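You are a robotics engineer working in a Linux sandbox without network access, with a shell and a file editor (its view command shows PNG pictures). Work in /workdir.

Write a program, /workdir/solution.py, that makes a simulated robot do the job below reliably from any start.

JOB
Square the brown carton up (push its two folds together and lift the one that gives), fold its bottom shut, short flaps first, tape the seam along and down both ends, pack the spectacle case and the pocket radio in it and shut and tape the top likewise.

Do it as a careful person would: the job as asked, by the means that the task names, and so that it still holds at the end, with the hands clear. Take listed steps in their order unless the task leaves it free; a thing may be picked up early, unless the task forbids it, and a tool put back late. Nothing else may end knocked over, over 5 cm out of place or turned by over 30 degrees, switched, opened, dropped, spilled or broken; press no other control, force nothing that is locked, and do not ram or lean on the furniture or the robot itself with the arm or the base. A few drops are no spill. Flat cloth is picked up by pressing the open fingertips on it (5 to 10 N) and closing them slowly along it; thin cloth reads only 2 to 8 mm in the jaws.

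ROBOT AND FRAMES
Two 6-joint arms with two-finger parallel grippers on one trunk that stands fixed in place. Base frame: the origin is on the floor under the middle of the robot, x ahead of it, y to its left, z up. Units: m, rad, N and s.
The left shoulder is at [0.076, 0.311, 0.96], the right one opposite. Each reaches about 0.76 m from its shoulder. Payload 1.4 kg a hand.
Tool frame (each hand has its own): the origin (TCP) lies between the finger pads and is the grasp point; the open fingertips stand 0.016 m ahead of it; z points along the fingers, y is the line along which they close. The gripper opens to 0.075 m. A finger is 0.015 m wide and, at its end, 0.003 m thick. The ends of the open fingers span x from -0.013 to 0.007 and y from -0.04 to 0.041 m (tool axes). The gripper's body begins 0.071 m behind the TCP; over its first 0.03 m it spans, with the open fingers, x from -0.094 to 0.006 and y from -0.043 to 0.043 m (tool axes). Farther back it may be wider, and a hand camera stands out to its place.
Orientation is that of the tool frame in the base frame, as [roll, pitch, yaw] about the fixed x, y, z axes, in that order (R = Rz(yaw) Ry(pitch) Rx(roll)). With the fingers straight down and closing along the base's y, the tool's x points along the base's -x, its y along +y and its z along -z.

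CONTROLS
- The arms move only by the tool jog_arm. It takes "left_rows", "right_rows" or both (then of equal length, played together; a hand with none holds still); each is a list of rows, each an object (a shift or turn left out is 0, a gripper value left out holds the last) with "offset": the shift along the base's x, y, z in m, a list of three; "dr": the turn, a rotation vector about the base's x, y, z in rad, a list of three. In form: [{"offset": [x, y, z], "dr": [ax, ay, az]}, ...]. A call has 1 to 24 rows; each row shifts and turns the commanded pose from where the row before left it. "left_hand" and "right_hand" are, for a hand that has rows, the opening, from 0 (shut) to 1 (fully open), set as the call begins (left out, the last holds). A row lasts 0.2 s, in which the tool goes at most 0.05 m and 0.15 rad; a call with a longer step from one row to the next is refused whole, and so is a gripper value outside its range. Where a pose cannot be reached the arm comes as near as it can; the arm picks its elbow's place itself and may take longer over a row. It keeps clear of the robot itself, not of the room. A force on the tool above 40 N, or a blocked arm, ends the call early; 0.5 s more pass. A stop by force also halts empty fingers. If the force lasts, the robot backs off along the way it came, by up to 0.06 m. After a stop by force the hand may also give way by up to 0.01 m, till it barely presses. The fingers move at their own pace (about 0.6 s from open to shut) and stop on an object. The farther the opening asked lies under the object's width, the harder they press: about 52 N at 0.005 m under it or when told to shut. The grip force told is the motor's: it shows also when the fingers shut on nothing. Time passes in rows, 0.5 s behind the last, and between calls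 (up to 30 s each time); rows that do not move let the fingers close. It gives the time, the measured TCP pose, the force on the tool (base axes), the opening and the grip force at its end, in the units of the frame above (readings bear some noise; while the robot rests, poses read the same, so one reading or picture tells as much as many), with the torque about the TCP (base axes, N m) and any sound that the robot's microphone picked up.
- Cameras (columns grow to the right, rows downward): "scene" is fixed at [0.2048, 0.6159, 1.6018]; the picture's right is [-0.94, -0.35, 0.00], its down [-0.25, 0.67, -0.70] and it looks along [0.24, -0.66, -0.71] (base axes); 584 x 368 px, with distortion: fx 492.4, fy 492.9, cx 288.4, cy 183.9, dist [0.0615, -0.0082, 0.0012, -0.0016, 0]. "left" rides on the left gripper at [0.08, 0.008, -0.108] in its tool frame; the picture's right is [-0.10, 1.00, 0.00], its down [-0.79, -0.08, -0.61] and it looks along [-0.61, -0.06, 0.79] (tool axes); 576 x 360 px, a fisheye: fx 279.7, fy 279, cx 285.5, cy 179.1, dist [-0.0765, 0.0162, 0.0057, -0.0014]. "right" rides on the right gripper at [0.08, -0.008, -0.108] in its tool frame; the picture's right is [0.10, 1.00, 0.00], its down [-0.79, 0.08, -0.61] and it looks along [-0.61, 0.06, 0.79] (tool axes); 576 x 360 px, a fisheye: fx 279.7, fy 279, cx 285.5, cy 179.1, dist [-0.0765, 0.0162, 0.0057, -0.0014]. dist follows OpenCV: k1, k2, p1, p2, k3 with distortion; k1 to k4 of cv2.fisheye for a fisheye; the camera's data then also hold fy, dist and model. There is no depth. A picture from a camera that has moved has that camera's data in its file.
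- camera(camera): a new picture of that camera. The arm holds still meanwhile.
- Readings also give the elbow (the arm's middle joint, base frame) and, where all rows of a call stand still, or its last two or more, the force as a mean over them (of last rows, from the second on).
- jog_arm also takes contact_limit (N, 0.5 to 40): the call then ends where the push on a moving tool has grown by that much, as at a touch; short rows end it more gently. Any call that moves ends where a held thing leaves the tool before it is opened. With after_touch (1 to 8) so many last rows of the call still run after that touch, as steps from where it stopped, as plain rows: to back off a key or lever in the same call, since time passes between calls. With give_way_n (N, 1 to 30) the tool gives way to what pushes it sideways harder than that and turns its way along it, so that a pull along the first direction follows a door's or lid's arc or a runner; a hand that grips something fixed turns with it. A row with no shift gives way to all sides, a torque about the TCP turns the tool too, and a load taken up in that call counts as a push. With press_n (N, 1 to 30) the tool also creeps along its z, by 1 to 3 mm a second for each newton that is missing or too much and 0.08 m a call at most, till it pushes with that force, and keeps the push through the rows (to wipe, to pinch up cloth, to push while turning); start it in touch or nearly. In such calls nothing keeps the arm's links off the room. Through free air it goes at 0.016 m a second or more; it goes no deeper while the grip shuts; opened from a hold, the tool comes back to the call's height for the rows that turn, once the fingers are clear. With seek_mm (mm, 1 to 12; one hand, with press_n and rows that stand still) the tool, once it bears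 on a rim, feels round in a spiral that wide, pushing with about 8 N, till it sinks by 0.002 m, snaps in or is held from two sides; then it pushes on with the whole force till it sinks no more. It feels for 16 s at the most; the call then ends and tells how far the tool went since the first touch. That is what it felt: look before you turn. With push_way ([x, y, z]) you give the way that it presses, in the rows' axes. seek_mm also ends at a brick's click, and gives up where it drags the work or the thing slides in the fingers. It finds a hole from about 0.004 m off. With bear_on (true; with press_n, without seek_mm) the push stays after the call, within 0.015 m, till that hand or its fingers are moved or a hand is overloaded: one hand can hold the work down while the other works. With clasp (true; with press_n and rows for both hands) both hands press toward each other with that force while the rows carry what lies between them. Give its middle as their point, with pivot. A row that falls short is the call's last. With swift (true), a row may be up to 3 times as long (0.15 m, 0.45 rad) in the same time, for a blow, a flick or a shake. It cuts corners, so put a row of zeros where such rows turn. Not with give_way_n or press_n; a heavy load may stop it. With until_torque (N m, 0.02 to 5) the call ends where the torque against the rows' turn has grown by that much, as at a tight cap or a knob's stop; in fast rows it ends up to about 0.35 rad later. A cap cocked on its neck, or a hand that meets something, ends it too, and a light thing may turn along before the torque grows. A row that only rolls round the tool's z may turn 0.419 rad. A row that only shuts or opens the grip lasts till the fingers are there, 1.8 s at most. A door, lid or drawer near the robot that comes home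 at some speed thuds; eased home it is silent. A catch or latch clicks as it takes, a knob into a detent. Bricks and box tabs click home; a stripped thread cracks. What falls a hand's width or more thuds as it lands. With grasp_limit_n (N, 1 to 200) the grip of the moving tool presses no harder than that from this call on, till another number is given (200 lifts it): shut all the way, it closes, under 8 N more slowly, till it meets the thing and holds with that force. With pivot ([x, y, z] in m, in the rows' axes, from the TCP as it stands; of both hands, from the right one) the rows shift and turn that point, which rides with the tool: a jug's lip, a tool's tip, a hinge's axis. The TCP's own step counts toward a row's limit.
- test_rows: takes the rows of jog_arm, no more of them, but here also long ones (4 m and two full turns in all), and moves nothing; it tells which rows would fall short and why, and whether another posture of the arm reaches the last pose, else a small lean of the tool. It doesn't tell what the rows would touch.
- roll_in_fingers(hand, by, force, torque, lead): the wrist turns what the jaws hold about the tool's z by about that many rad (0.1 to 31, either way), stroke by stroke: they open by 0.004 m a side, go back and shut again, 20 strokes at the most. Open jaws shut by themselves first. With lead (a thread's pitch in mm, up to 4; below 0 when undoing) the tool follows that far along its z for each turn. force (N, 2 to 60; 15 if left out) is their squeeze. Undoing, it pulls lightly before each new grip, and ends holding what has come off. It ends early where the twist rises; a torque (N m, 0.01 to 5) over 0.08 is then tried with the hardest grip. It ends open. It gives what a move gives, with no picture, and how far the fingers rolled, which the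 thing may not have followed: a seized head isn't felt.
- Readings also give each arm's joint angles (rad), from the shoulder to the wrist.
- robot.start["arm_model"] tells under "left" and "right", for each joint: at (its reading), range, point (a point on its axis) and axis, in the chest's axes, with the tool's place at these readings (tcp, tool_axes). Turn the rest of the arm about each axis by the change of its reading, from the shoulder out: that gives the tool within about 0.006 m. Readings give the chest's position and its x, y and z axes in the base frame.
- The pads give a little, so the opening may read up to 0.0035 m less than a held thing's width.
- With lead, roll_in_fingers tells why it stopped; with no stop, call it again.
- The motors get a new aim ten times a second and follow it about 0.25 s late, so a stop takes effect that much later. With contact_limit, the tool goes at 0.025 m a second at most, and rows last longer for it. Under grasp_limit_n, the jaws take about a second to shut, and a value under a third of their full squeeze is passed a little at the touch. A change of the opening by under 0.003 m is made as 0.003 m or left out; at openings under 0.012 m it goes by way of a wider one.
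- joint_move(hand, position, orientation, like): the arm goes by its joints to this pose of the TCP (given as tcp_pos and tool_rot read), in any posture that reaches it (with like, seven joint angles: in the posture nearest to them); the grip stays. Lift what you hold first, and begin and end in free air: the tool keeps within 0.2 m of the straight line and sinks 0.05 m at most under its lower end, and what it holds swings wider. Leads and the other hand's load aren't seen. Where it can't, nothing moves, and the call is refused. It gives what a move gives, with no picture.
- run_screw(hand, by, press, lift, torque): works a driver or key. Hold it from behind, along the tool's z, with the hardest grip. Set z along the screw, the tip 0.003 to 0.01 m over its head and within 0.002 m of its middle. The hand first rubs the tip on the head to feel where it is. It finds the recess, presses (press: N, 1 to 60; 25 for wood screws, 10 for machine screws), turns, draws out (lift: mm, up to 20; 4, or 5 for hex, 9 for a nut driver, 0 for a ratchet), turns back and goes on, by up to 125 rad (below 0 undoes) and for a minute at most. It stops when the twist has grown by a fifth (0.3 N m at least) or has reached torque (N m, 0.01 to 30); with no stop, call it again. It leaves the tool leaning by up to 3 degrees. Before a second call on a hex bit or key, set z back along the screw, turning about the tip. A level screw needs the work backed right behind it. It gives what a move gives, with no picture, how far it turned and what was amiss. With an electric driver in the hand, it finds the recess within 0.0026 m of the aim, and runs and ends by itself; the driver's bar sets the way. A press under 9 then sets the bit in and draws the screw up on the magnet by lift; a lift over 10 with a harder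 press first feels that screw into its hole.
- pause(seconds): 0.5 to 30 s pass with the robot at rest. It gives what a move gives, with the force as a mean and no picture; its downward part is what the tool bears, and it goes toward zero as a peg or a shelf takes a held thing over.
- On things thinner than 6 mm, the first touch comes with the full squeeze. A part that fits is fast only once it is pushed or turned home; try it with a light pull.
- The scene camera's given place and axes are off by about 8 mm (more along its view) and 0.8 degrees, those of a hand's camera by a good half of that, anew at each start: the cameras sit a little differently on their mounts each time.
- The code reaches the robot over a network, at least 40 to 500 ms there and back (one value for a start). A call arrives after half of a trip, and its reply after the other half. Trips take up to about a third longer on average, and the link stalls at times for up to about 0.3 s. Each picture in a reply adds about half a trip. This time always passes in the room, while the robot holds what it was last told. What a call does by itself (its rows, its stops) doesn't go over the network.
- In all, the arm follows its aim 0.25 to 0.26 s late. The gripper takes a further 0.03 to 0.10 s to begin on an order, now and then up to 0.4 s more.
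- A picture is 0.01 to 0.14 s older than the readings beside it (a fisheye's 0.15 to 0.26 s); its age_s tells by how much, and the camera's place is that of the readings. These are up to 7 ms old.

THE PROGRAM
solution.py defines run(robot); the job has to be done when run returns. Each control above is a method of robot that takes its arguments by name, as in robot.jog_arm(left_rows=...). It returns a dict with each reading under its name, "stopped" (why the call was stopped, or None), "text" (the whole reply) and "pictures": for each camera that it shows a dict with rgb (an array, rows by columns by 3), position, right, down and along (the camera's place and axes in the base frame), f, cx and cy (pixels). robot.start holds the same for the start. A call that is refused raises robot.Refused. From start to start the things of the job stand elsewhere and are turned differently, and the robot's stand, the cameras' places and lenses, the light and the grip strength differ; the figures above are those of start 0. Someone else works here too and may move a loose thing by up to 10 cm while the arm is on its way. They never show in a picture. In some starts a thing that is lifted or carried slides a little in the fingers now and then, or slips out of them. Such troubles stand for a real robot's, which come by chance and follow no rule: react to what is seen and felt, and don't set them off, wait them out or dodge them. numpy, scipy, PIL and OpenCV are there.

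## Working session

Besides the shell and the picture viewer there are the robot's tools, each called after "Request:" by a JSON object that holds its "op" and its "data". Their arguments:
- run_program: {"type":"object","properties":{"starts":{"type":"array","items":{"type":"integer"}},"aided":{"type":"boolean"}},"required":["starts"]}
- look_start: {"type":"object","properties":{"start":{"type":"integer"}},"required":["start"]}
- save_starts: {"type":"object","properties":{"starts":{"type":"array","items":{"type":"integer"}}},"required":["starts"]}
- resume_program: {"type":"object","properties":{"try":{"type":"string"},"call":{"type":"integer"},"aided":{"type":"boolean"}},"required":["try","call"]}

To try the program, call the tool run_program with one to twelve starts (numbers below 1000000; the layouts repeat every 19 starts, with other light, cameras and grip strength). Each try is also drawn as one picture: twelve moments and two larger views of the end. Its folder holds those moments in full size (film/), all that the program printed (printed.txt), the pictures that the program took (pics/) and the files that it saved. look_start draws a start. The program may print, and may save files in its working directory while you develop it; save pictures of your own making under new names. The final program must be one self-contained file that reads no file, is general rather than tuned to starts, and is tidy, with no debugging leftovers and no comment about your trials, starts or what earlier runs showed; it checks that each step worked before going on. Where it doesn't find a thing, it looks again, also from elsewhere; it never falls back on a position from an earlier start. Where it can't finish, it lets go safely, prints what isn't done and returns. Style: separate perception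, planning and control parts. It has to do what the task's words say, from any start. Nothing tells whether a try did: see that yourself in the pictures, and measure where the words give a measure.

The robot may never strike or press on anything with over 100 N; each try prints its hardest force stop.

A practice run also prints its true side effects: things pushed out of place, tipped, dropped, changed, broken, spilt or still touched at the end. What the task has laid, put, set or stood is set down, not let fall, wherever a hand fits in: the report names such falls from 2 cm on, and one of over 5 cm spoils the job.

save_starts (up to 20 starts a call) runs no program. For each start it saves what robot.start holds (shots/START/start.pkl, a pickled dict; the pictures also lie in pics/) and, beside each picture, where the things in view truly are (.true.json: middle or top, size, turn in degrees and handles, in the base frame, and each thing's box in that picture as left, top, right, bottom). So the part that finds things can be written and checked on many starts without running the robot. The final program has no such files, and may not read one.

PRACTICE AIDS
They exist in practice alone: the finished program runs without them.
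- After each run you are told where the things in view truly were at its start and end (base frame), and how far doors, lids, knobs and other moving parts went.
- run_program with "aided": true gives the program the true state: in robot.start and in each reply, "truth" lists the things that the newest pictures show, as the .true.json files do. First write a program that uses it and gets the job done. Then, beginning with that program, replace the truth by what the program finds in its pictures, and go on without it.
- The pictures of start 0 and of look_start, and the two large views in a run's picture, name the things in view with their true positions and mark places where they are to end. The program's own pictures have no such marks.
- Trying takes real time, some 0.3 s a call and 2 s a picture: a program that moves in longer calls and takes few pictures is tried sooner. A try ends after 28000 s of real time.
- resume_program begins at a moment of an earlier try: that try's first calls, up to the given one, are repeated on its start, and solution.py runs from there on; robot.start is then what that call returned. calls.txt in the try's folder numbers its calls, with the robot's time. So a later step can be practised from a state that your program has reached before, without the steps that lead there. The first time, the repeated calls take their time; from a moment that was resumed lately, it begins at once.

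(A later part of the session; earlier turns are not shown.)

```bash
cd /workdir; cd dev; cat mk.sh lib1.py
```

```text
#!/bin/bash
cat "$@" > /workdir/solution.py
import numpy as np, cv2, pickle, json
from scipy.spatial.transform import Rotation as Rot
np.set_printoptions(precision=4, suppress=True, linewidth=200)
UP = np.array([0, 0, 1.])
rad = np.radians
def unit(v):
    v = np.asarray(v, float); return v / np.linalg.norm(v)
def rotv(v): return Rot.from_rotvec(np.asarray(v, float)).as_matrix()
def logr(R): return Rot.from_matrix(R).as_rotvec()
def rx(a): c, s = np.cos(a), np.sin(a); return np.array([[1, 0, 0], [0, c, -s], [0, s, c]])
def ry(a): c, s = np.cos(a), np.sin(a); return np.array([[c, 0, s], [0, 1, 0], [-s, 0, c]])
def rz(a): c, s = np.cos(a), np.sin(a); return np.array([[c, -s, 0], [s, c, 0], [0, 0, 1]])
def head(deg): return np.array([np.cos(rad(deg)), np.sin(rad(deg)), 0])
def frame(z, x=None, y=None):
    z = unit(z)
    if x is not None:
        x = unit(np.asarray(x, float) - z * np.dot(z, x)); y = np.cross(z, x)
    else:
        y = unit(np.asarray(y, float) - z * np.dot(z, y)); x = np.cross(y, z)
    return np.column_stack([x, y, z])
def tool(yaw=0, tilt=0, roll=0):
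    return rz(rad(yaw)) @ ry(-rad(tilt)) @ rz(rad(roll)) @ np.diag([-1., 1, -1])
def tipped(p, R, d=0.016): return np.asarray(p, float) - d * R[:, 2], R

class Arm:
    """joints: yaw, three pitches, wrist yaw, roll (all zero = upper arm up, rest straight ahead)"""
    LO = np.array([-2.58, -1.536, -1.536, -1.536, -1.536, -2.06]); HI = np.array([2.58, 2.06, 1.483, 1.536, 1.536, 2.06])
    KP = np.array([80, 80, 80, 10, 10, 10.])
    R0 = np.array([[0, 0, 1], [0, 1, 0], [-1, 0, 0.]]); TCP = np.array([0.044, 0, 0.1663])
    L1, FORE, L3 = 0.264, np.array([0.245, 0, 0.06]), 0.074
    def __init__(s, side): s.base = np.array([0.06, 0.3 * side, 0.96])
    def chain(s, q):
        Z = rz(q[0]); p1 = s.base + Z[:, 0] * 0.02
        p2 = p1 + (Z @ ry(q[1]))[:, 2] * s.L1
        p3 = p2 + Z @ ry(q[1] + q[2]) @ s.FORE
        R4 = Z @ ry(q[1] + q[2] + q[3]); w = p3 + R4[:, 0] * s.L3
        R = R4 @ rz(q[4]) @ rx(q[5]) @ s.R0
        return w + R @ s.TCP, R, np.array([s.base, p1, p2, p3, w, w]), np.array([UP, Z[:, 1], Z[:, 1], Z[:, 1], R4[:, 2], R[:, 2]])
    def ik(s, p, R):
        w = p - R @ s.TCP - s.base; a = np.arctan2(w[1], w[0])
        M = rz(-a) @ R @ s.R0.T
        th = np.arctan2(-M[2, 0], M[0, 0])
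        r, z = np.hypot(w[0], w[1]) - 0.02 - s.L3 * np.cos(th), w[2] + s.L3 * np.sin(th)
        L2 = np.hypot(s.FORE[0], s.FORE[2]); d = np.hypot(r, z)
        c = (d * d - s.L1 ** 2 - L2 ** 2) / (2 * s.L1 * L2); e = np.arccos(np.clip(c, -1, 1))
        q2 = np.arctan2(r, z) - np.arctan2(L2 * np.sin(e), s.L1 + L2 * np.cos(e))
        q3 = e - np.pi / 2 + np.arctan2(s.FORE[2], s.FORE[0])
        q = np.array([a, q2, q3, (th - q2 - q3 + np.pi) % (2 * np.pi) - np.pi, np.arcsin(np.clip(M[1, 0], -1, 1)), np.arctan2(-M[1, 2], M[1, 1])])
        return q, min((q - s.LO).min(), (s.HI - q).min(), (s.L1 + L2 - d) * 10)
    def loaded(s, pose, F, at=(0, 0, 0.016), T=(0, 0, 0)):
        q, _ = s.ik(*pose); p, R, P, A = s.chain(q)
        tau = np.cross(A, p + R @ np.asarray(at) - P) @ np.asarray(F, float) + A @ np.asarray(T, float)
        return s.chain(q + tau / s.KP)[:2]
ARM = {'left': Arm(1), 'right': Arm(-1)}

def project(c, P):
    P = np.atleast_2d(P) - np.asarray(c['position'])
    X = P @ np.column_stack([c['right'], c['down'], c['along']])
    k = c['dist']
    if c['model'] == 'fisheye':
        r = np.hypot(X[:, 0], X[:, 1]) + 1e-12; th = np.arctan2(r, X[:, 2]); t2 = th * th
        d = th * (1 + t2 * (k[0] + t2 * (k[1] + t2 * (k[2] + t2 * k[3])))) / r
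        x, y = X[:, 0] * d, X[:, 1] * d
    else:
        a, b = X[:, 0] / X[:, 2], X[:, 1] / X[:, 2]; r2 = a * a + b * b
        d = 1 + r2 * (k[0] + r2 * (k[1] + r2 * k[4]))
        x = a * d + 2 * k[2] * a * b + k[3] * (r2 + 2 * a * a); y = b * d + k[2] * (r2 + 2 * b * b) + 2 * k[3] * a * b
    return np.column_stack([c['f'] * x + c['cx'], c['fy'] * y + c['cy']])
def rays(c, uv):
    uv = np.atleast_2d(np.asarray(uv, float))
    K = np.array([[c['f'], 0, c['cx']], [0, c['fy'], c['cy']], [0, 0, 1.]])
    if c['model'] == 'fisheye': n = cv2.fisheye.undistortPoints(uv[:, None], K, np.array(c['dist'], float))[:, 0]
    else: n = cv2.undistortPoints(uv[:, None], K, np.array(c['dist'], float))[:, 0]
    d = np.column_stack([n, np.ones(len(n))]) @ np.array([c['right'], c['down'], c['along']])
    return d / np.linalg.norm(d, axis=1)[:, None]
def onplane(c, uv, z):
    d = rays(c, uv); p = np.asarray(c['position'])
    return p + d * ((z - p[2]) / d[:, 2])[:, None]
def topview(c, z, x0, x1, y0, y1, res=0.001):
    xs = np.arange(x1, x0, -res); ys = np.arange(y1, y0, -res)
    X, Y = np.meshgrid(xs, ys, indexing='ij')
    uv = project(c, np.column_stack([X.ravel(), Y.ravel(), np.full(X.size, z)])).astype(np.float32).reshape(*X.shape, 2)
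    return cv2.remap(np.ascontiguousarray(c['rgb']), uv[..., 0], uv[..., 1], cv2.INTER_LINEAR)

TABLE = 0.735
HANDS = ('left', 'right')
def between(a, b, t): return a[0] + (b[0] - a[0]) * t, rotv(logr(b[1] @ a[1].T) * t) @ a[1]
def rows_needed(a, b, step, turn): return max(np.linalg.norm(a[0] - b[0]) / step, np.linalg.norm(logr(a[1] @ b[1].T)) / turn)
class Bot:
    def __init__(s, robot):
        s.r = robot; s.truth = {}; s.last = None; s.note(robot.start)
        if s.last is None: s.note(robot.pause(seconds=0.5))
        s.cmd = {h: s.pose(h) for h in HANDS}
    def note(s, r):
        if 'left_tcp_pos' in r: s.last = r
        for t in r.get('truth', []) or []: s.truth[t['name']] = t
        for k in r:
            if 'sound' in k or 'hear' in k: print('SOUND', k, r[k])
    def pose(s, h): return np.array(s.last[h + '_tcp_pos']), Rot.from_euler('xyz', s.last[h + '_tool_rot']).as_matrix()
    def cam(s, name):
        r = s.r.camera(camera=name); s.note(r); return r['pictures'][name]
    def path(s, left=None, right=None, step=0.04, turn=0.12, **kw):
        T = {h: t for h, t in (('left', left), ('right', right)) if t is not None}
        N = len(next(iter(T.values()))); rows = {h: [] for h in T}; at = {h: s.cmd[h] for h in T}; worst = {h: 9 for h in T}
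        for i in range(N):
            n = max(1, int(np.ceil(max(rows_needed(at[h], T[h][i], step, turn) for h in T) - 1e-6)))
            for h in T:
                p, R = T[h][i]; worst[h] = min(worst[h], ARM[h].ik(p, R)[1])
                rows[h] += [{'offset': ((p - at[h][0]) / n).tolist(), 'dr': (logr(R @ at[h][1].T) / n).tolist()}] * n; at[h] = (p, R)
        if min(worst.values()) < 0.0: print('LOW MARGIN', {k: round(float(v), 2) for k, v in worst.items()})
        N = len(next(iter(rows.values())))
        for i in range(0, N, 24):
            r = s.r.jog_arm(**{h + '_rows': v[i:i + 24] for h, v in rows.items()}, **kw); s.note(r)
            short = [k + ': ' + str(r[k]) for k in r if 'out of reach' in k]
            if r['stopped'] or short:
                print('STOP', str(r['stopped'])[:160], str(short)[-110:])
                for h in (HANDS if r['stopped'] else T): s.cmd[h] = s.pose(h)
                return False
        s.cmd.update(at); return True
    def go(s, left=None, right=None, **kw):
        return s.path(left=left and [left], right=right and [right], **kw)
    def move(s, left=None, right=None, step=0.04, turn=0.12, **kw):
        T = {h: t for h, t in (('left', left), ('right', right)) if t is not None}; Q = {}; n = 1
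        for h, t in T.items():
            q0 = ARM[h].ik(*s.cmd[h])[0]; q1, m = ARM[h].ik(*t); Q[h] = (q0, q1)
            S = [ARM[h].chain(q0 + (q1 - q0) * t)[:2] for t in np.linspace(0, 1, 11)]
            n = max(n, int(np.ceil(10.3 * max(rows_needed(a, c, step, turn) for a, c in zip(S, S[1:])))))
        return s.path(**{h: [ARM[h].chain(a + (c - a) * t)[:2] for t in np.linspace(0, 1, n + 1)[1:]] for h, (a, c) in Q.items()}, step=step, turn=turn, **kw)
    def grip(s, n=4, **kw):
        return s.path(**{h: [s.cmd[h]] * n for h in HANDS if h + '_hand' in kw}, **kw)
    def show(s, tag='', hands=HANDS):
        for h in hands:
            p, R = s.pose(h)
            print(tag, h, 'p', p, 'err', (1000 * (p - s.cmd[h][0])).round(0), np.degrees(logr(R @ s.cmd[h][1].T)).round(0), 'F', s.last[h + '_force'], 'gap', s.last[h + '_finger_gap'])
    def look(s, h, campos, target, up=(0, 0, -1)):
        sg = 1 if h == 'right' else -1
        Ct = frame([-0.61, 0.06 * sg, 0.79], x=[0.10 * sg, 1, 0])
        R = frame(np.array(target, float) - campos, y=-np.array(up, float)) @ Ct.T
        return np.array(campos) - R @ np.array([0.08, -0.008 * sg, -0.108]), R
def tell(b, tag='', cams=('scene',)):
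    seen = {}
    for c in cams:
        r = b.r.camera(camera=c); b.note(r)
        for t in r.get('truth', []): seen[t['name']] = t
    o = [f"[{tag}] t={b.last['time']:.0f}"]
    c = seen.get('brown carton')
    if c: o.append(f"c={c['centre']} yaw={c['yaw']} tilt={c['tilt']}")
    for n, t in seen.items():
        if 'now' in t: (abs(t['now']) > 1.5 and n.split()[-2:] not in (['right', 'wall'], ['back', 'wall']) or 'wall' in n and 'brown carton left wall' not in seen) and o.append(''.join(w[0] if w != 'back' else 'k' for w in n.split()[2:]) + f"={t['now']:.0f}")
    print(' '.join(o), 'F', b.last['left_force'], b.last['right_force'])
    return seen
def L(pose, F, **k): return ARM['left'].loaded(pose, F, **k)
def Rr(pose, F, **k): return ARM['right'].loaded(pose, F, **k)
def gunframe(s, al):
    al = rad(al); x = np.cos(al) * s - np.sin(al) * UP; z = np.cross(s, UP)
    return np.column_stack([x, np.cross(z, x), z])
def gunpose(roller, s, al, beta=20, gx=-0.075, gz=-0.008):
    G = gunframe(s, al); return roller + G @ np.array([gx - 0.141, 0.032, gz]), G @ tool(0, beta, 180)
def loadpic(f):
    c = json.load(open(f[:-4] + '.json')); c['rgb'] = cv2.imread(f[:-4] + '.png')[..., ::-1].copy(); return c
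def hand_spheres(gap):
    S = []
    for z, xs, y, r in ((0.0, (-0.022, 0.003), 0.002, 0.003), (-0.02, (-0.043, -0.02, 0.002), 0.005, 0.005), (-0.04, (-0.065, -0.035, 0.0), 0.009, 0.008), (-0.058, (-0.083, -0.045, -0.007), 0.015, 0.014)):
        S += [(x, s * (gap / 2 + y), z, r) for x in xs for s in (-1, 1)]
    S += [(x, y, -0.085, 0.016) for x in (-0.08, -0.045, -0.008) for y in (-0.033, 0, 0.033)]
    S += [(-0.044, 0, z, 0.034) for z in (-0.12, -0.15, -0.18)]
    S += [(0.09, 0, -0.118, 0.018), (0.03, 0, -0.12, 0.008), (0.06, 0, -0.12, 0.008)]
    return np.array(S)
def ikv(arm, p, R):
    """batch: returns q, margin, link spheres"""
    W = p - R @ arm.TCP; w = W - arm.base; a = np.arctan2(w[..., 1], w[..., 0]); ca, sa = np.cos(a), np.sin(a)
    T = R @ arm.R0.T; M0 = ca[..., None] * T[..., 0, :] + sa[..., None] * T[..., 1, :]; M1 = ca[..., None] * T[..., 1, :] - sa[..., None] * T[..., 0, :]
    th = np.arctan2(-T[..., 2, 0], M0[..., 0])
    r, z = np.hypot(w[..., 0], w[..., 1]) - 0.02 - arm.L3 * np.cos(th), w[..., 2] + arm.L3 * np.sin(th)
    L2 = np.hypot(arm.FORE[0], arm.FORE[2]); d = np.hypot(r, z)
    e = np.arccos(np.clip((d * d - arm.L1 ** 2 - L2 ** 2) / (2 * arm.L1 * L2), -1, 1))
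    q2 = np.arctan2(r, z) - np.arctan2(L2 * np.sin(e), arm.L1 + L2 * np.cos(e)); q3 = e - np.pi / 2 + np.arctan2(arm.FORE[2], arm.FORE[0])
    q = np.stack([a, q2, q3, (th - q2 - q3 + np.pi) % (2 * np.pi) - np.pi, np.arcsin(np.clip(M1[..., 0], -1, 1)), np.arctan2(-M1[..., 2], M1[..., 1])], -1)
    m = np.minimum(np.minimum(q - arm.LO, arm.HI - q).min(-1), (arm.L1 + L2 - d) * 10)
    def at(r, z): return arm.base + np.stack([(r + 0.02) * ca, (r + 0.02) * sa, z], -1)
    el, wr = at(arm.L1 * np.sin(q2), arm.L1 * np.cos(q2)), at(r, z)
    top = W + 0.055 * np.stack([np.sin(th) * ca, np.sin(th) * sa, np.cos(th)], -1)
    return q, m, np.stack([top, wr, wr * 0.67 + el * 0.33, wr * 0.33 + el * 0.67, el], -2)
LINK_R = np.array([0.036, 0.04, 0.04, 0.045, 0.05])
def body(h, p, R, gap):
    S = hand_spheres(gap); q, m, links = ikv(ARM[h], p, R)
    return m, np.concatenate([p[..., None, :] + np.einsum('...ij,kj->...ki', R, S[:, :3]), links], -2), np.r_[S[:, 3], LINK_R]
def box_dist(P, box):
    c, G, hs = box; d = np.abs((P - c) @ G) - hs
    return np.linalg.norm(np.maximum(d, 0), axis=-1) + np.minimum(d.max(-1), 0)
def clearance(P, rr, boxes):
    d = (P[..., 2] - TABLE - rr).min(-1)
    for bx in boxes: d = np.minimum(d, (box_dist(P, bx) - rr).min(-1))
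    return d
HL, HW, HH, FLAP, CARD = 0.11, 0.075, 0.0456, 0.076, 0.0033
def flap_box(c, G, out, ang, sgn=1):
    """flap over the wall whose outward normal is out (carton axes); ang in degrees inward"""
    out = np.asarray(out, float); short = out[0] != 0; along = np.cross(UP, out); a = rad(ang)
    d = sgn * UP * np.cos(a) - out * np.sin(a); hinge = out * ((HL if short else HW) + CARD / 2) + sgn * UP * (HH - 0.004 * short)
    return c + G @ (hinge + d * FLAP / 2), G @ np.column_stack([along, d, np.cross(along, d)]), np.array([(HW if short else HL) - 0.003, FLAP / 2, CARD / 2])
OUT = {'L': (-1, 0, 0), 'R': (1, 0, 0), 'N': (0, -1, 0), 'F': (0, 1, 0)}
def carton_boxes(c, G, ang):
    B = [(c + G @ (np.array(o) * [HL, HW, 0]), G, np.array([CARD if o[0] else HL, CARD if o[1] else HW, HH])) for o in OUT.values()]
    return B + [flap_box(c, G, OUT[k], ang.get(k, 0)) for k in OUT]
CAND = np.array([tool(y, t, r) for y in range(-180, 180, 15) for t in range(10, 81, 10) for r in range(-180, 180, 30)])
def choose(h, tips, boxes, gap=0, cand=CAND, want=0.02):
    m = np.full(len(cand), 9.); cl = np.full(len(cand), 9.); keep = np.arange(len(cand))
    for P, bx in zip(tips, boxes):
        R = cand[keep]; mm, X, rr = body(h, P - 0.016 * R[:, :, 2], R, gap); m[keep] = np.minimum(m[keep], mm)
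        ok = mm > 0.05; keep = keep[ok]
        d = np.min([box_dist(X[ok], x) for x in bx] + [X[ok][..., 2] - TABLE], 0) - rr
        depth = np.r_[0.016 - hand_spheres(gap)[:, 2], np.ones(5)]
        cl[keep] = np.minimum(cl[keep], (d / np.minimum(want, 0.25 * depth)).min(-1))
    sc = np.minimum(m[keep] / 0.4, cl[keep]); k = keep[np.argmax(sc)]
    print('choose', h, 'margin %.2f clear %.2f' % (m[k], cl[k]), 'z', cand[k][:, 2].round(2), 'x', cand[k][:, 0].round(2))
    return cand[k]
def tube_boxes(A, u, a):
    f = np.cross(UP, u); d = np.cos(rad(a)) * u + np.sin(rad(a)) * UP; G = np.column_stack([u, f, UP]); H = np.column_stack([d, f, np.cross(d, f)]); A = A + CARD * UP
    return [(A + 0.15 * d + 0.11 * u, G, np.array([0.11, 0.122, CARD])), (A + 0.075 * d, H, np.array([0.075, 0.118, CARD])), (A + 0.22 * u + 0.075 * d, H, np.array([0.075, 0.118, CARD]))]
def wall_angle(S): return [180 - t['now'] if 'back' in n else t['now'] for n, t in S.items() if n.endswith('wall')][0]
```

```bash
cd /workdir/dev; cat lib2.py plan.py lib3.py lib4.py
```

```text
def flat(b):
    c = b.truth['brown carton']; C = np.array(c['centre']); C[2] = TABLE; u = head(c['yaw']); return C - 0.11 * u, c['yaw']
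def sweep(b, at, AA, **kw):
    P = [at(a) for a in AA]; return b.path([p[0] for p in P], [p[1] for p in P], **kw)
def pinch(c, psi, th, thh, chi=50, off=-0.02, depth=0.026):
    u = head(psi); f = np.cross(UP, u)
    def gn(t): return np.cos(t) * f - np.sin(t) * UP, np.sin(t) * f + np.cos(t) * UP
    g, n = gn(rad(th)); g2, n2 = gn(rad(thh))
    return c + 0.0766 * n - 0.0456 * g - (0.076 - depth) * g2 + off * u, frame(np.cos(rad(chi)) * g2 + np.sin(rad(chi)) * u, y=n2)
def where(b, tag='', cams=('scene',)):
    S = tell(b, tag, cams); W = {n.split()[2]: np.array(t['centre']) for n, t in S.items() if n.endswith('wall')}
    if 'brown carton' in S: W['front'] = np.array(S['brown carton']['centre'])
    print('   ', {k: v.round(3).tolist() for k, v in W.items()})
    return S
def roll_over(b, c0, psi0, c1, psi1, far=0.122):
    p, R = pinch(c0, psi0, 0, 0)[0], pinch(c0, psi0, 0, 15)[1]; d = unit(R[:, 2] * [1, 1, 0])
    u = head(psi0); G = np.column_stack([u, UP, np.cross(u, UP)])
    travel(b, 'left', (p - 0.06 * np.cross(UP, u), R), [(c0, G, np.array([0.115, 0.08, 0.122]))] + things(b), gap=0.064); where(b, 'before'); b.go(left=(p, R), step=0.015); where(b, 'in', ('scene', 'left'))
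    b.grip(6, left_hand=0); b.show('grip', ['left']); where(b, 'grip', ('scene', 'left'))
    def at(t):
        th = 90 * t; s = min(1, t / 0.65); psi = psi0 + (psi1 - psi0) * min(1, t * 2.5); f = np.cross(UP, head(psi))
        e0 = c0 + far * np.cross(UP, head(psi0)); e1 = c1 - 0.078 * f; e = e0 + (e1 - e0) * s; e[2] = TABLE + np.interp(t, [0, 0.15, 0.6, 0.75, 1], [0, 0.025, 0.025, 0.005, 0])
        c = e + f * (0.078 * np.sin(rad(th)) - far * np.cos(rad(th))) + UP * (0.078 * np.cos(rad(th)) + far * np.sin(rad(th)))
        return L(pinch(c, psi, th, th + np.interp(t, [0, 0.2, 0.6, 0.85, 1], [15, 5, 12, 12, 0])), 1.0 * UP * (t < 0.8))
    for k in range(4):
        b.path(left=[at(t) for t in np.linspace(k / 4, k / 4 + 0.25, 9)[1:]], step=0.02); 
    b.show('end', ['left']); b.grip(4, left_hand=0.5); p, R = b.cmd['left']; b.go(left=(p - 0.04 * R[:, 2] + 0.03 * UP, R), step=0.02); where(b, 'set')
def fkv(arm, Q):
    def rot(a, i, j):
        M = np.zeros(a.shape + (3, 3)); M[..., 3 - i - j, 3 - i - j] = 1
        M[..., i, i] = M[..., j, j] = np.cos(a); M[..., j, i] = np.sin(a); M[..., i, j] = -M[..., j, i]; return M
    Z = rot(Q[..., 0], 0, 1); R2, R3, R4 = (Z @ rot(Q[..., 1:k].sum(-1), 2, 0) for k in (2, 3, 4))
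    el = arm.base + Z[..., 0] * 0.02 + R2[..., 2] * arm.L1; wr = el + R3 @ arm.FORE; w = wr + R4[..., 0] * arm.L3
    R = R4 @ rot(Q[..., 4], 0, 1) @ rot(Q[..., 5], 1, 2) @ arm.R0
    return w + R @ arm.TCP, R, np.stack([w + 0.055 * R4[..., 2], wr, wr * 0.67 + el * 0.33, wr * 0.33 + el * 0.67, el], -2)
def spheres(h, Q, S):
    p, R, links = fkv(ARM[h], Q)
    return np.concatenate([p[..., None, :] + S[:, :3] @ np.swapaxes(R, -1, -2), links], -2), np.r_[S[:, 3], LINK_R]
def box(lo, hi): return (np.add(lo, hi) / 2, np.eye(3), np.subtract(hi, lo) / 2)
TRUNK = [box((-0.3, -0.42, 0), (0.15, 0.42, 0.89))]
def room(h, Q, S, boxes, other=None):
    X, r = spheres(h, Q, S); d = X[..., 2] - TABLE
    for bx in boxes: d = np.minimum(d, box_dist(X, bx))
    d[..., :-2] = np.minimum(d[..., :-2], box_dist(X[..., :-2, :], TRUNK[0]))
    if other is not None:
        Y, ro = other; D = np.sqrt(np.maximum((X * X).sum(-1)[..., None] - 2 * X @ Y.T + (Y * Y).sum(-1), 0)) - ro
        d = np.minimum(d, D.min(-1) - 0.01)
    return (d - r).min(-1)
def route(h, q0, q1, S, boxes, other, want=0.03):
    rng = np.random.default_rng(0); T = np.linspace(0, 1, 17)[:, None]; W = np.array([0.45, 0.45, 0.35, 0.2, 0.2, 0.08])
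    c0, c1 = room(h, np.array([q0, q1]), S, boxes, other)
    def ok(Q):
        need = np.minimum(want, np.minimum(c0 - 0.002 + 0.15 * np.linalg.norm((Q - q0) * W, axis=-1), c1 - 0.002 + 0.15 * np.linalg.norm((Q - q1) * W, axis=-1)))
        return room(h, Q, S, boxes, other) >= need
    def leg(a, V): return ok(a[..., None, :] + (V - a)[..., None, :] * T).all(-1)
    if leg(q0, q1): return [q1]
    A, B = [], []
    for spread in (0.25, 0.4, 0.6, 0.6, 0.8, 0.8):
        V = np.clip(q0 + (q1 - q0) * rng.random((250, 1)) + spread * rng.normal(size=(250, 6)) * [0.6, 0.8, 0.8, 1, 1, 1], Arm.LO + 0.1, Arm.HI - 0.1)
        V = V[ok(V) & (V[:, 2] > -1.0) & (ikv(ARM[h], *fkv(ARM[h], V)[:2])[1] > 0.05)]; a, b = leg(q0, V), leg(q1, V)
        def far(a, b): return np.linalg.norm((a - b) * W, axis=-1)
        if (a & b).any(): U = V[a & b]; return [U[np.argmin(far(U, q0) + far(U, q1))], q1]
        A += list(V[a]); B += list(V[b])
        if A and B:
            a, b = np.array(A), np.array(B); cost = far(a, q0)[:, None] + far(a[:, None], b) + far(b, q1)
            i, j = np.unravel_index(np.argsort(cost, axis=None)[:150], cost.shape); good = leg(a[i], b[j])
            if good.any(): k = np.argmax(good); return [a[i[k]], b[j[k]], q1]
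    return None
def travel(b, h, pose, boxes, gap=None, held=None, **kw):
    o = 'left' if h == 'right' else 'right'; g = max(b.last[h + '_finger_gap'], gap or 0); S = hand_spheres(g)
    if held is not None: S = np.vstack([S, held])
    q0 = ARM[h].ik(*b.cmd[h])[0]; q1, m = ARM[h].ik(*pose)
    way = route(h, q0, q1, S, boxes, spheres(o, ARM[o].ik(*b.pose(o))[0], hand_spheres(b.last[o + '_finger_gap'])))
    if way is None: print('NO ROUTE', h); way = [q1]
    P = []
    for q in way:
        p, R, _ = fkv(ARM[h], q0 + (q - q0) * np.linspace(0, 1, 11)[:, None])
        n = max(1, int(np.ceil(10.3 * max(rows_needed((p[i], R[i]), (p[i + 1], R[i + 1]), 0.04, 0.13) for i in range(10)))))
        P += list(zip(*fkv(ARM[h], q0 + (q - q0) * np.linspace(0, 1, n + 1)[1:, None])[:2])); q0 = q
    if gap is not None: kw[h + '_hand'] = gap / 0.075
    return b.path(**{h: P}, step=0.048, turn=0.148, **kw)
def things(b):
    B = []
    for n in ('spectacle case', 'pocket radio', 'red tape gun', 'lost property tray', 'carton leaflet'):
        t = b.truth.get(n)
        if t and 'centre' in t: B.append((np.array(t['centre']), rz(rad(t['yaw'])), np.array(t['size']) / 2))
    return B
def upright(b):
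    T = b.truth; l, r = (np.array(T[f'brown carton {k} wall']['centre']) for k in ('left', 'right')); u = unit((r - l) * [1, 1, 0])
    return (l + r) / 2, np.column_stack([u, np.cross(UP, u), UP])
def flap_point(c, G, k, ang, r=0.056, side=0, lift=0):
    out = np.array(OUT[k], float); short = out[0] != 0; a = rad(ang); d = UP * np.cos(a) - out * np.sin(a); n = out * np.cos(a) + UP * np.sin(a)
    return c + G @ (out * (HL if short else HW) + UP * (HH - 0.004 * short) + d * r + n * (CARD + lift) + side * np.array([not short, short, 0])), G @ n
def tipat(P, R): return P - R @ np.array([-0.003, 0, 0.016]), R
def rotvs(V): return Rot.from_rotvec(V.reshape(-1, 3)).as_matrix().reshape(V.shape + (3,))
def cem(score, x0, sigma, n=120, rounds=10, seed=0):
    rng = np.random.default_rng(seed); mu, sg = np.array(x0, float), np.array(sigma, float); best = (-9e9, mu)
    for _ in range(rounds):
        X = mu + sg * rng.normal(size=(n, len(mu))); X[0] = best[1]; s = score(X); k = np.argsort(-s)[:n // 8]
        best = (s[k[0]], X[k[0]]); mu, sg = X[k].mean(0), 0.7 * X[k].std(0) + 0.3 * sg
    return best
def fit(h, P, R, boxes, gap=0, want=0.02, tip=(-0.003, 0, 0.016)):
    """P (K,3), R (N,K,3,3): per key, joint margin and clearance scores"""
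    m, X, rr = body(h, P - R @ np.array(tip), R, gap); depth = np.r_[0.016 - hand_spheres(gap)[:, 2], np.ones(5)]
    d = np.stack([np.min([box_dist(X[:, k], x) for x in bx] + [X[:, k, :, 2] - TABLE, box_dist(X[:, k], TRUNK[0]) + np.r_[np.zeros(len(rr) - 2), 1, 1]], 0) for k, bx in enumerate(boxes)], 1)
    return m, ((d - rr) / np.minimum(want, 0.25 * depth)).min(-1)
def choose2(h, P, boxes, gap=0, cand=CAND, tip=(-0.003, 0, 0.016), cost=0.15):
    P = np.array(P); K = len(P); T = np.linspace(-1, 1, K)[:, None]
    ok = np.min([ikv(ARM[h], p - cand @ np.array(tip), cand)[1] for p in P], 0) > -0.1; C = cand[ok]
    m, c = fit(h, P, np.repeat(C[:, None], K, 1), boxes, gap, tip=tip); s = np.minimum(m / 0.35, c); s = s.min(1) + s.mean(1); out = []
    for _ in range(3):
        R0 = C[np.argmax(s)]; s[np.einsum('nij,ij->n', C, R0) > 2.2] = -9
        def make(X): return rotvs(X[:, None, 3:] * T) @ rotvs(X[:, None, :3]) @ R0
        def score(X):
            m, c = fit(h, P, make(X), boxes, gap, tip=tip); v = np.minimum(np.minimum(m / 0.35, c), 1.2)
            return v.min(1) + 0.1 * v.mean(1) - cost * np.linalg.norm(X[:, 3:], axis=1)
        v, x = cem(score, np.zeros(6), [0.2] * 3 + [0.12] * 3, n=64, rounds=8); out.append((v, x, R0))
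    v, x, R0 = max(out, key=lambda o: o[0])
    def R(t): return rotv(x[3:] * (2 * np.clip(t, 0, 1) - 1)) @ rotv(x[:3]) @ R0
    m, c = fit(h, P, np.array([[R(t) for t in np.linspace(0, 1, K)]]), boxes, gap, tip=tip)
    print('choose', h, 'margin', m[0].round(2), 'clear', c[0].round(1), 'z', R(0)[:, 2].round(2), R(1)[:, 2].round(2), 'x', R(0)[:, 0].round(2), R(1)[:, 0].round(2))
    return R
def track(b, at, AA, per=3, gain=0.8, bias=None, say=None, **kw):
    """at(a) -> {hand: (pose, force)}; integral action in joint space between calls"""
    bias = bias or {h: np.zeros(6) for h in HANDS}
    for a0, a1 in zip(AA, AA[1:]):
        P = {}
        for a in np.linspace(a0, a1, per + 1)[1:]:
            for h, (pose, F) in at(a).items():
                P.setdefault(h, []).append(ARM[h].chain(ARM[h].ik(*ARM[h].loaded(pose, F))[0] + bias[h])[:2])
        ok = b.path(**P, step=0.02, **kw); o = []
        for h, (pose, F) in at(a1).items():
            m = b.pose(h); e = ARM[h].ik(*pose)[0] - ARM[h].ik(*m)[0]
            bias[h] = np.clip(bias[h] + gain * e, -np.array([4, 4, 4, 10, 10, 10]) / 100, np.array([4, 4, 4, 10, 10, 10]) / 100)
            o += [h[0], (1000 * (m[0] + 0.016 * m[1][:, 2] - pose[0] - 0.016 * pose[1][:, 2])).round(0), b.last[h + '_force']]
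        VERB and print('  a=%.2f' % a1, *o)
        if say and a1 in say: tell(b, '%.2f' % a1)
        if not ok: return None
    return bias
VERB = False
GUN = np.array([(x, -0.018, z, 0.014) for x in (-0.143, -0.11, -0.075, -0.04) for z in (-0.012, 0.012)] + [(0.036 + 0.028 * np.cos(a), 0.009 + 0.028 * np.sin(a), 0, 0.031) for a in np.arange(6) * np.pi / 3]
               + [(x, y, z, 0.013) for x, y in ((0.141, -0.05), (0.118, -0.03), (0.095, -0.02)) for z in (-0.017, 0.017)])
BETA, GRIP = 20, np.array([-0.075, -0.018, -0.008]); ROLLER = np.array([0.141, -0.05, 0])
def in_tool(P): return (np.asarray(P) - GRIP) @ tool(0, BETA, 180)
def held(): return np.column_stack([in_tool(GUN[:, :3]), GUN[:, 3]])
def gun_truth(b):
    g = b.truth['red tape gun']; G = rz(rad(g['yaw'])); return np.array(g['centre']) + G @ GRIP, G
def fetch_gun(b, obst, hd=70):
    H, G = gun_truth(b); R = G @ tool(0, 20)
    travel(b, 'right', (H + 0.09 * UP, R), obst + things(b), gap=0.055); b.go(right=(H, R), step=0.02); b.grip(right_hand=0)
    R2 = tool(hd, 20)
    b.go(right=(H + 0.015 * UP, R), step=0.008); b.go(right=(H + 0.015 * UP, R2)); b.go(right=(H, R2), step=0.008); b.grip(right_hand=0.7)
    b.go(right=(H + 0.08 * UP, R2), step=0.02); tell(b, 'turned', ('scene', 'right')); H, G = gun_truth(b); R3 = G @ tool(0, BETA, 180)
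    b.move(right=(H + 0.08 * UP, R3)); b.go(right=(H, R3), step=0.02); b.grip(right_hand=0); b.show('grasp', ['right'])
    b.go(right=(H + 0.12 * UP, R3), step=0.02)
def gun_at(roller, s, al, F=np.zeros(3)):
    G = gunframe(s, al); com = roller + G @ (np.array([0.01, 0, 0]) - ROLLER); W = 5 * UP
    return (roller + G @ (GRIP - ROLLER), G @ tool(0, BETA, 180)), W + F, np.cross(com - roller, W), in_tool(ROLLER)
def gun_check(b, s, tag=''):
    p, R = b.pose('right'); g = b.truth['red tape gun']; c, H = np.array(g['centre']), np.array(g['handles'][0])
    G = R @ tool(0, BETA, 180).T; d0 = G @ [0.094, 0.018, 0]; d1 = c - H; G = rotv(np.cross(unit(d0), unit(d1))) @ G; B = np.column_stack([s, np.cross(UP, s), UP])
    print('   gun', tag, 'read roller', (p + R @ in_tool(ROLLER)).round(3), 'true-read', (1000 * (c + G @ ROLLER - p - R @ in_tool(ROLLER)) @ B).round(0), 'handle', (1000 * (H - p - R @ in_tool([-0.094, -0.018, 0])) @ B).round(0), g['yaw'], g['tilt'])
def track(b, at, AA, per=3, gain=0.8, bias=None, say=None, **kw):
    """at(a) -> {hand: (pose, force[, torque, point])}; integral action in joint space between calls"""
    bias = bias if bias is not None else {}; lim = np.array([4, 4, 4, 10, 10, 10]) / 100
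    for a0, a1 in zip(AA, AA[1:]):
        P = {}
        for a in np.linspace(a0, a1, per + 1)[1:]:
            for h, (pose, F, *more) in at(a).items():
                T, pt = more or (np.zeros(3), (0, 0, 0.016))
                P.setdefault(h, []).append(ARM[h].chain(ARM[h].ik(*ARM[h].loaded(pose, F, pt, T))[0] + bias.setdefault(h, np.zeros(6)))[:2])
        ok = b.path(**P, step=0.02, **kw); o = []
        for h, (pose, F, *more) in at(a1).items():
            m = b.pose(h); e = ARM[h].ik(*pose)[0] - ARM[h].ik(*m)[0]; pt = np.array(more[1] if more else (0, 0, 0.016))
            bias[h] = np.clip(bias[h] + gain * e, -lim, lim)
            o += [h[0], (1000 * (m[0] + m[1] @ pt - pose[0] - pose[1] @ pt)).round(0), b.last[h + '_force']]
        VERB and print('  a=%.2f' % a1, *o)
        if say and a1 in say: tell(b, '%.2f' % a1)
        if not ok: return None
    return bias
def seam(top, s, t, low=0.045, r=0.012, L=0.1133):
    """roller centre and outward normal at arc length t from the start"""
    q = np.pi / 2 * r; a = rad(np.interp(t, [low, low + q, low + q + 2 * L, low + 2 * q + 2 * L], [0, 90, 90, 180])); n = np.cos(a) * s + np.sin(a) * UP
    return top + s * (L - np.clip(t - low - q, 0, 2 * L)) + UP * (min(t - low, 0) - max(t - low - 2 * q - 2 * L, 0)) + r * n, n
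class Gun:
    def __init__(s, b, u): s.b, s.u, s.bias, s.shift = b, u, np.zeros(6), np.zeros(3)
    def roller(s): p, R = s.b.pose('right'); return p + R @ in_tool(ROLLER)
    def step(s, pts, feel=None, left=None):
        """pts: (roller, alpha, force); along feel the place is taken from the reading"""
        A = ARM['right']; P = []
        for p, al, F in pts:
            pose, F, T, pt = gun_at(p + s.shift, s.u, al, F); P.append(A.chain(A.ik(*A.loaded(pose, F, pt, T))[0] + s.bias)[:2])
        ok = s.b.path(right=P, left=left, step=0.02); e = s.roller() - p - s.shift
        if feel is not None: pose = (pose[0] + feel * (e @ feel), pose[1]); s.shift = s.shift + feel * np.clip(e @ feel, -0.008, 0.008)
        s.bias = np.clip(s.bias + 0.7 * (A.ik(*pose)[0] - A.ik(*s.b.pose('right'))[0]), -np.array([4, 4, 4, 10, 10, 10]) / 100, np.array([4, 4, 4, 10, 10, 10]) / 100)
        B = np.column_stack([s.u, np.cross(UP, s.u), UP])
        VERB and print('  al %.0f e' % al, (1000 * e @ B).round(0), 'shift', (1000 * s.shift @ B).round(0), 'F', ((s.b.last['right_force'] + 5 * UP) @ B).round(0), 'FL', (s.b.last['left_force'] @ B).round(0))
        return ok
NONE = np.zeros(3); TIPPT = np.array([-0.003, 0, 0.016]); BIAS_LIM = np.array([4, 4, 4, 10, 10, 10]) / 100
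class Aim:
    def __init__(s, p, R, F=NONE, at=TIPPT): s.p, s.R, s.F, s.at = np.asarray(p, float), R, F, np.asarray(at, float)
    def pose(s, d=NONE): return s.p + d - s.R @ s.at, s.R
class Servo:
    def __init__(s, b): s.b = b; s.bias = {h: np.zeros(6) for h in HANDS}; s.load = {}; s.aim = {}
    def command(s, h, a):
        A = ARM[h]; F, T = a.F, NONE
        if h in s.load: W, com = s.load[h]; F = F + W * UP; T = np.cross(a.R @ (com - a.at), W * UP)
        return A.chain(A.ik(*A.loaded(a.pose(), F, a.at, T))[0] + s.bias[h])[:2]
    def point(s, h, at=TIPPT): p, R = s.b.pose(h); return p + R @ at
    def send(s, step=0.02, kw={}, **aims):
        s.ok = s.b.path(**{h: [s.command(h, a) for a in A] for h, A in aims.items()}, step=step, **kw)
        s.aim.update({h: A[-1] for h, A in aims.items()})
        return {h: s.point(h, A[-1].at) - A[-1].p for h, A in aims.items()}
    def learn(s, h, d=NONE, gain=0.7):
        A = ARM[h]; s.bias[h] = np.clip(s.bias[h] + gain * (A.ik(*s.aim[h].pose(d))[0] - A.ik(*s.b.pose(h))[0]), -BIAS_LIM, BIAS_LIM)
    def to(s, step=0.02, kw={}, **aims):
        e = s.send(step, kw, **aims)
        for h in aims: s.learn(h)
        return e
def hull(c, G, up=0.122, down=0.122): return (c + (up - down) / 2 * UP, G, np.array([0.1133, 0.0783, (up + down) / 2]))
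def slide(b, c0, psi0, c1, psi1, F=3):
    def at(t): return c0 + (c1 - c0) * t, rz(rad(psi0 + (psi1 - psi0) * t))
    SG = {'left': -1, 'right': 1}; T = np.linspace(0, 1, 3); R = {}; S = Servo(b)
    for h in HANDS: R[h] = choose2(h, [at(t)[0] + SG[h] * 0.118 * at(t)[1][:, 0] for t in T], [[hull(*at(t))] + things(b) for t in T], cost=0.05)
    def aim(h, t, half, F=0): c, G = at(t); return Aim(c + SG[h] * half * G[:, 0], R[h](t), -SG[h] * F * G[:, 0])
    for h in HANDS: travel(b, h, aim(h, 0, 0.15).pose(), [hull(*at(0))] + things(b), gap=0)
    for half in (0.135, 0.122): S.to(**{h: [aim(h, 0, half)] * 2 for h in HANDS})
    half = 0.116; n = int(np.ceil(max(np.linalg.norm(c1 - c0) / 0.03, abs(psi1 - psi0) / 10))); T = [0, 0, 0] + list(np.linspace(0, 1, n + 1)[1:]) + [1]
    for t0, t1 in zip(T, T[1:]):
        e = S.send(**{h: [aim(h, t, half, F) for t in np.linspace(t0, t1, 4)[1:]] for h in HANDS}); u = at(t1)[1][:, 0]; d = (e['right'] - e['left']) @ u / 2; half += d
        for h in HANDS: S.learn(h, SG[h] * d * u)
        VERB and print('  slide half %.4f' % half, *[(1000 * e[h] @ at(t1)[1]).round(0) for h in HANDS])
    S.send(**{h: [aim(h, 1, half + d) for d in (0, 0.015, 0.035)] for h in HANDS})
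```

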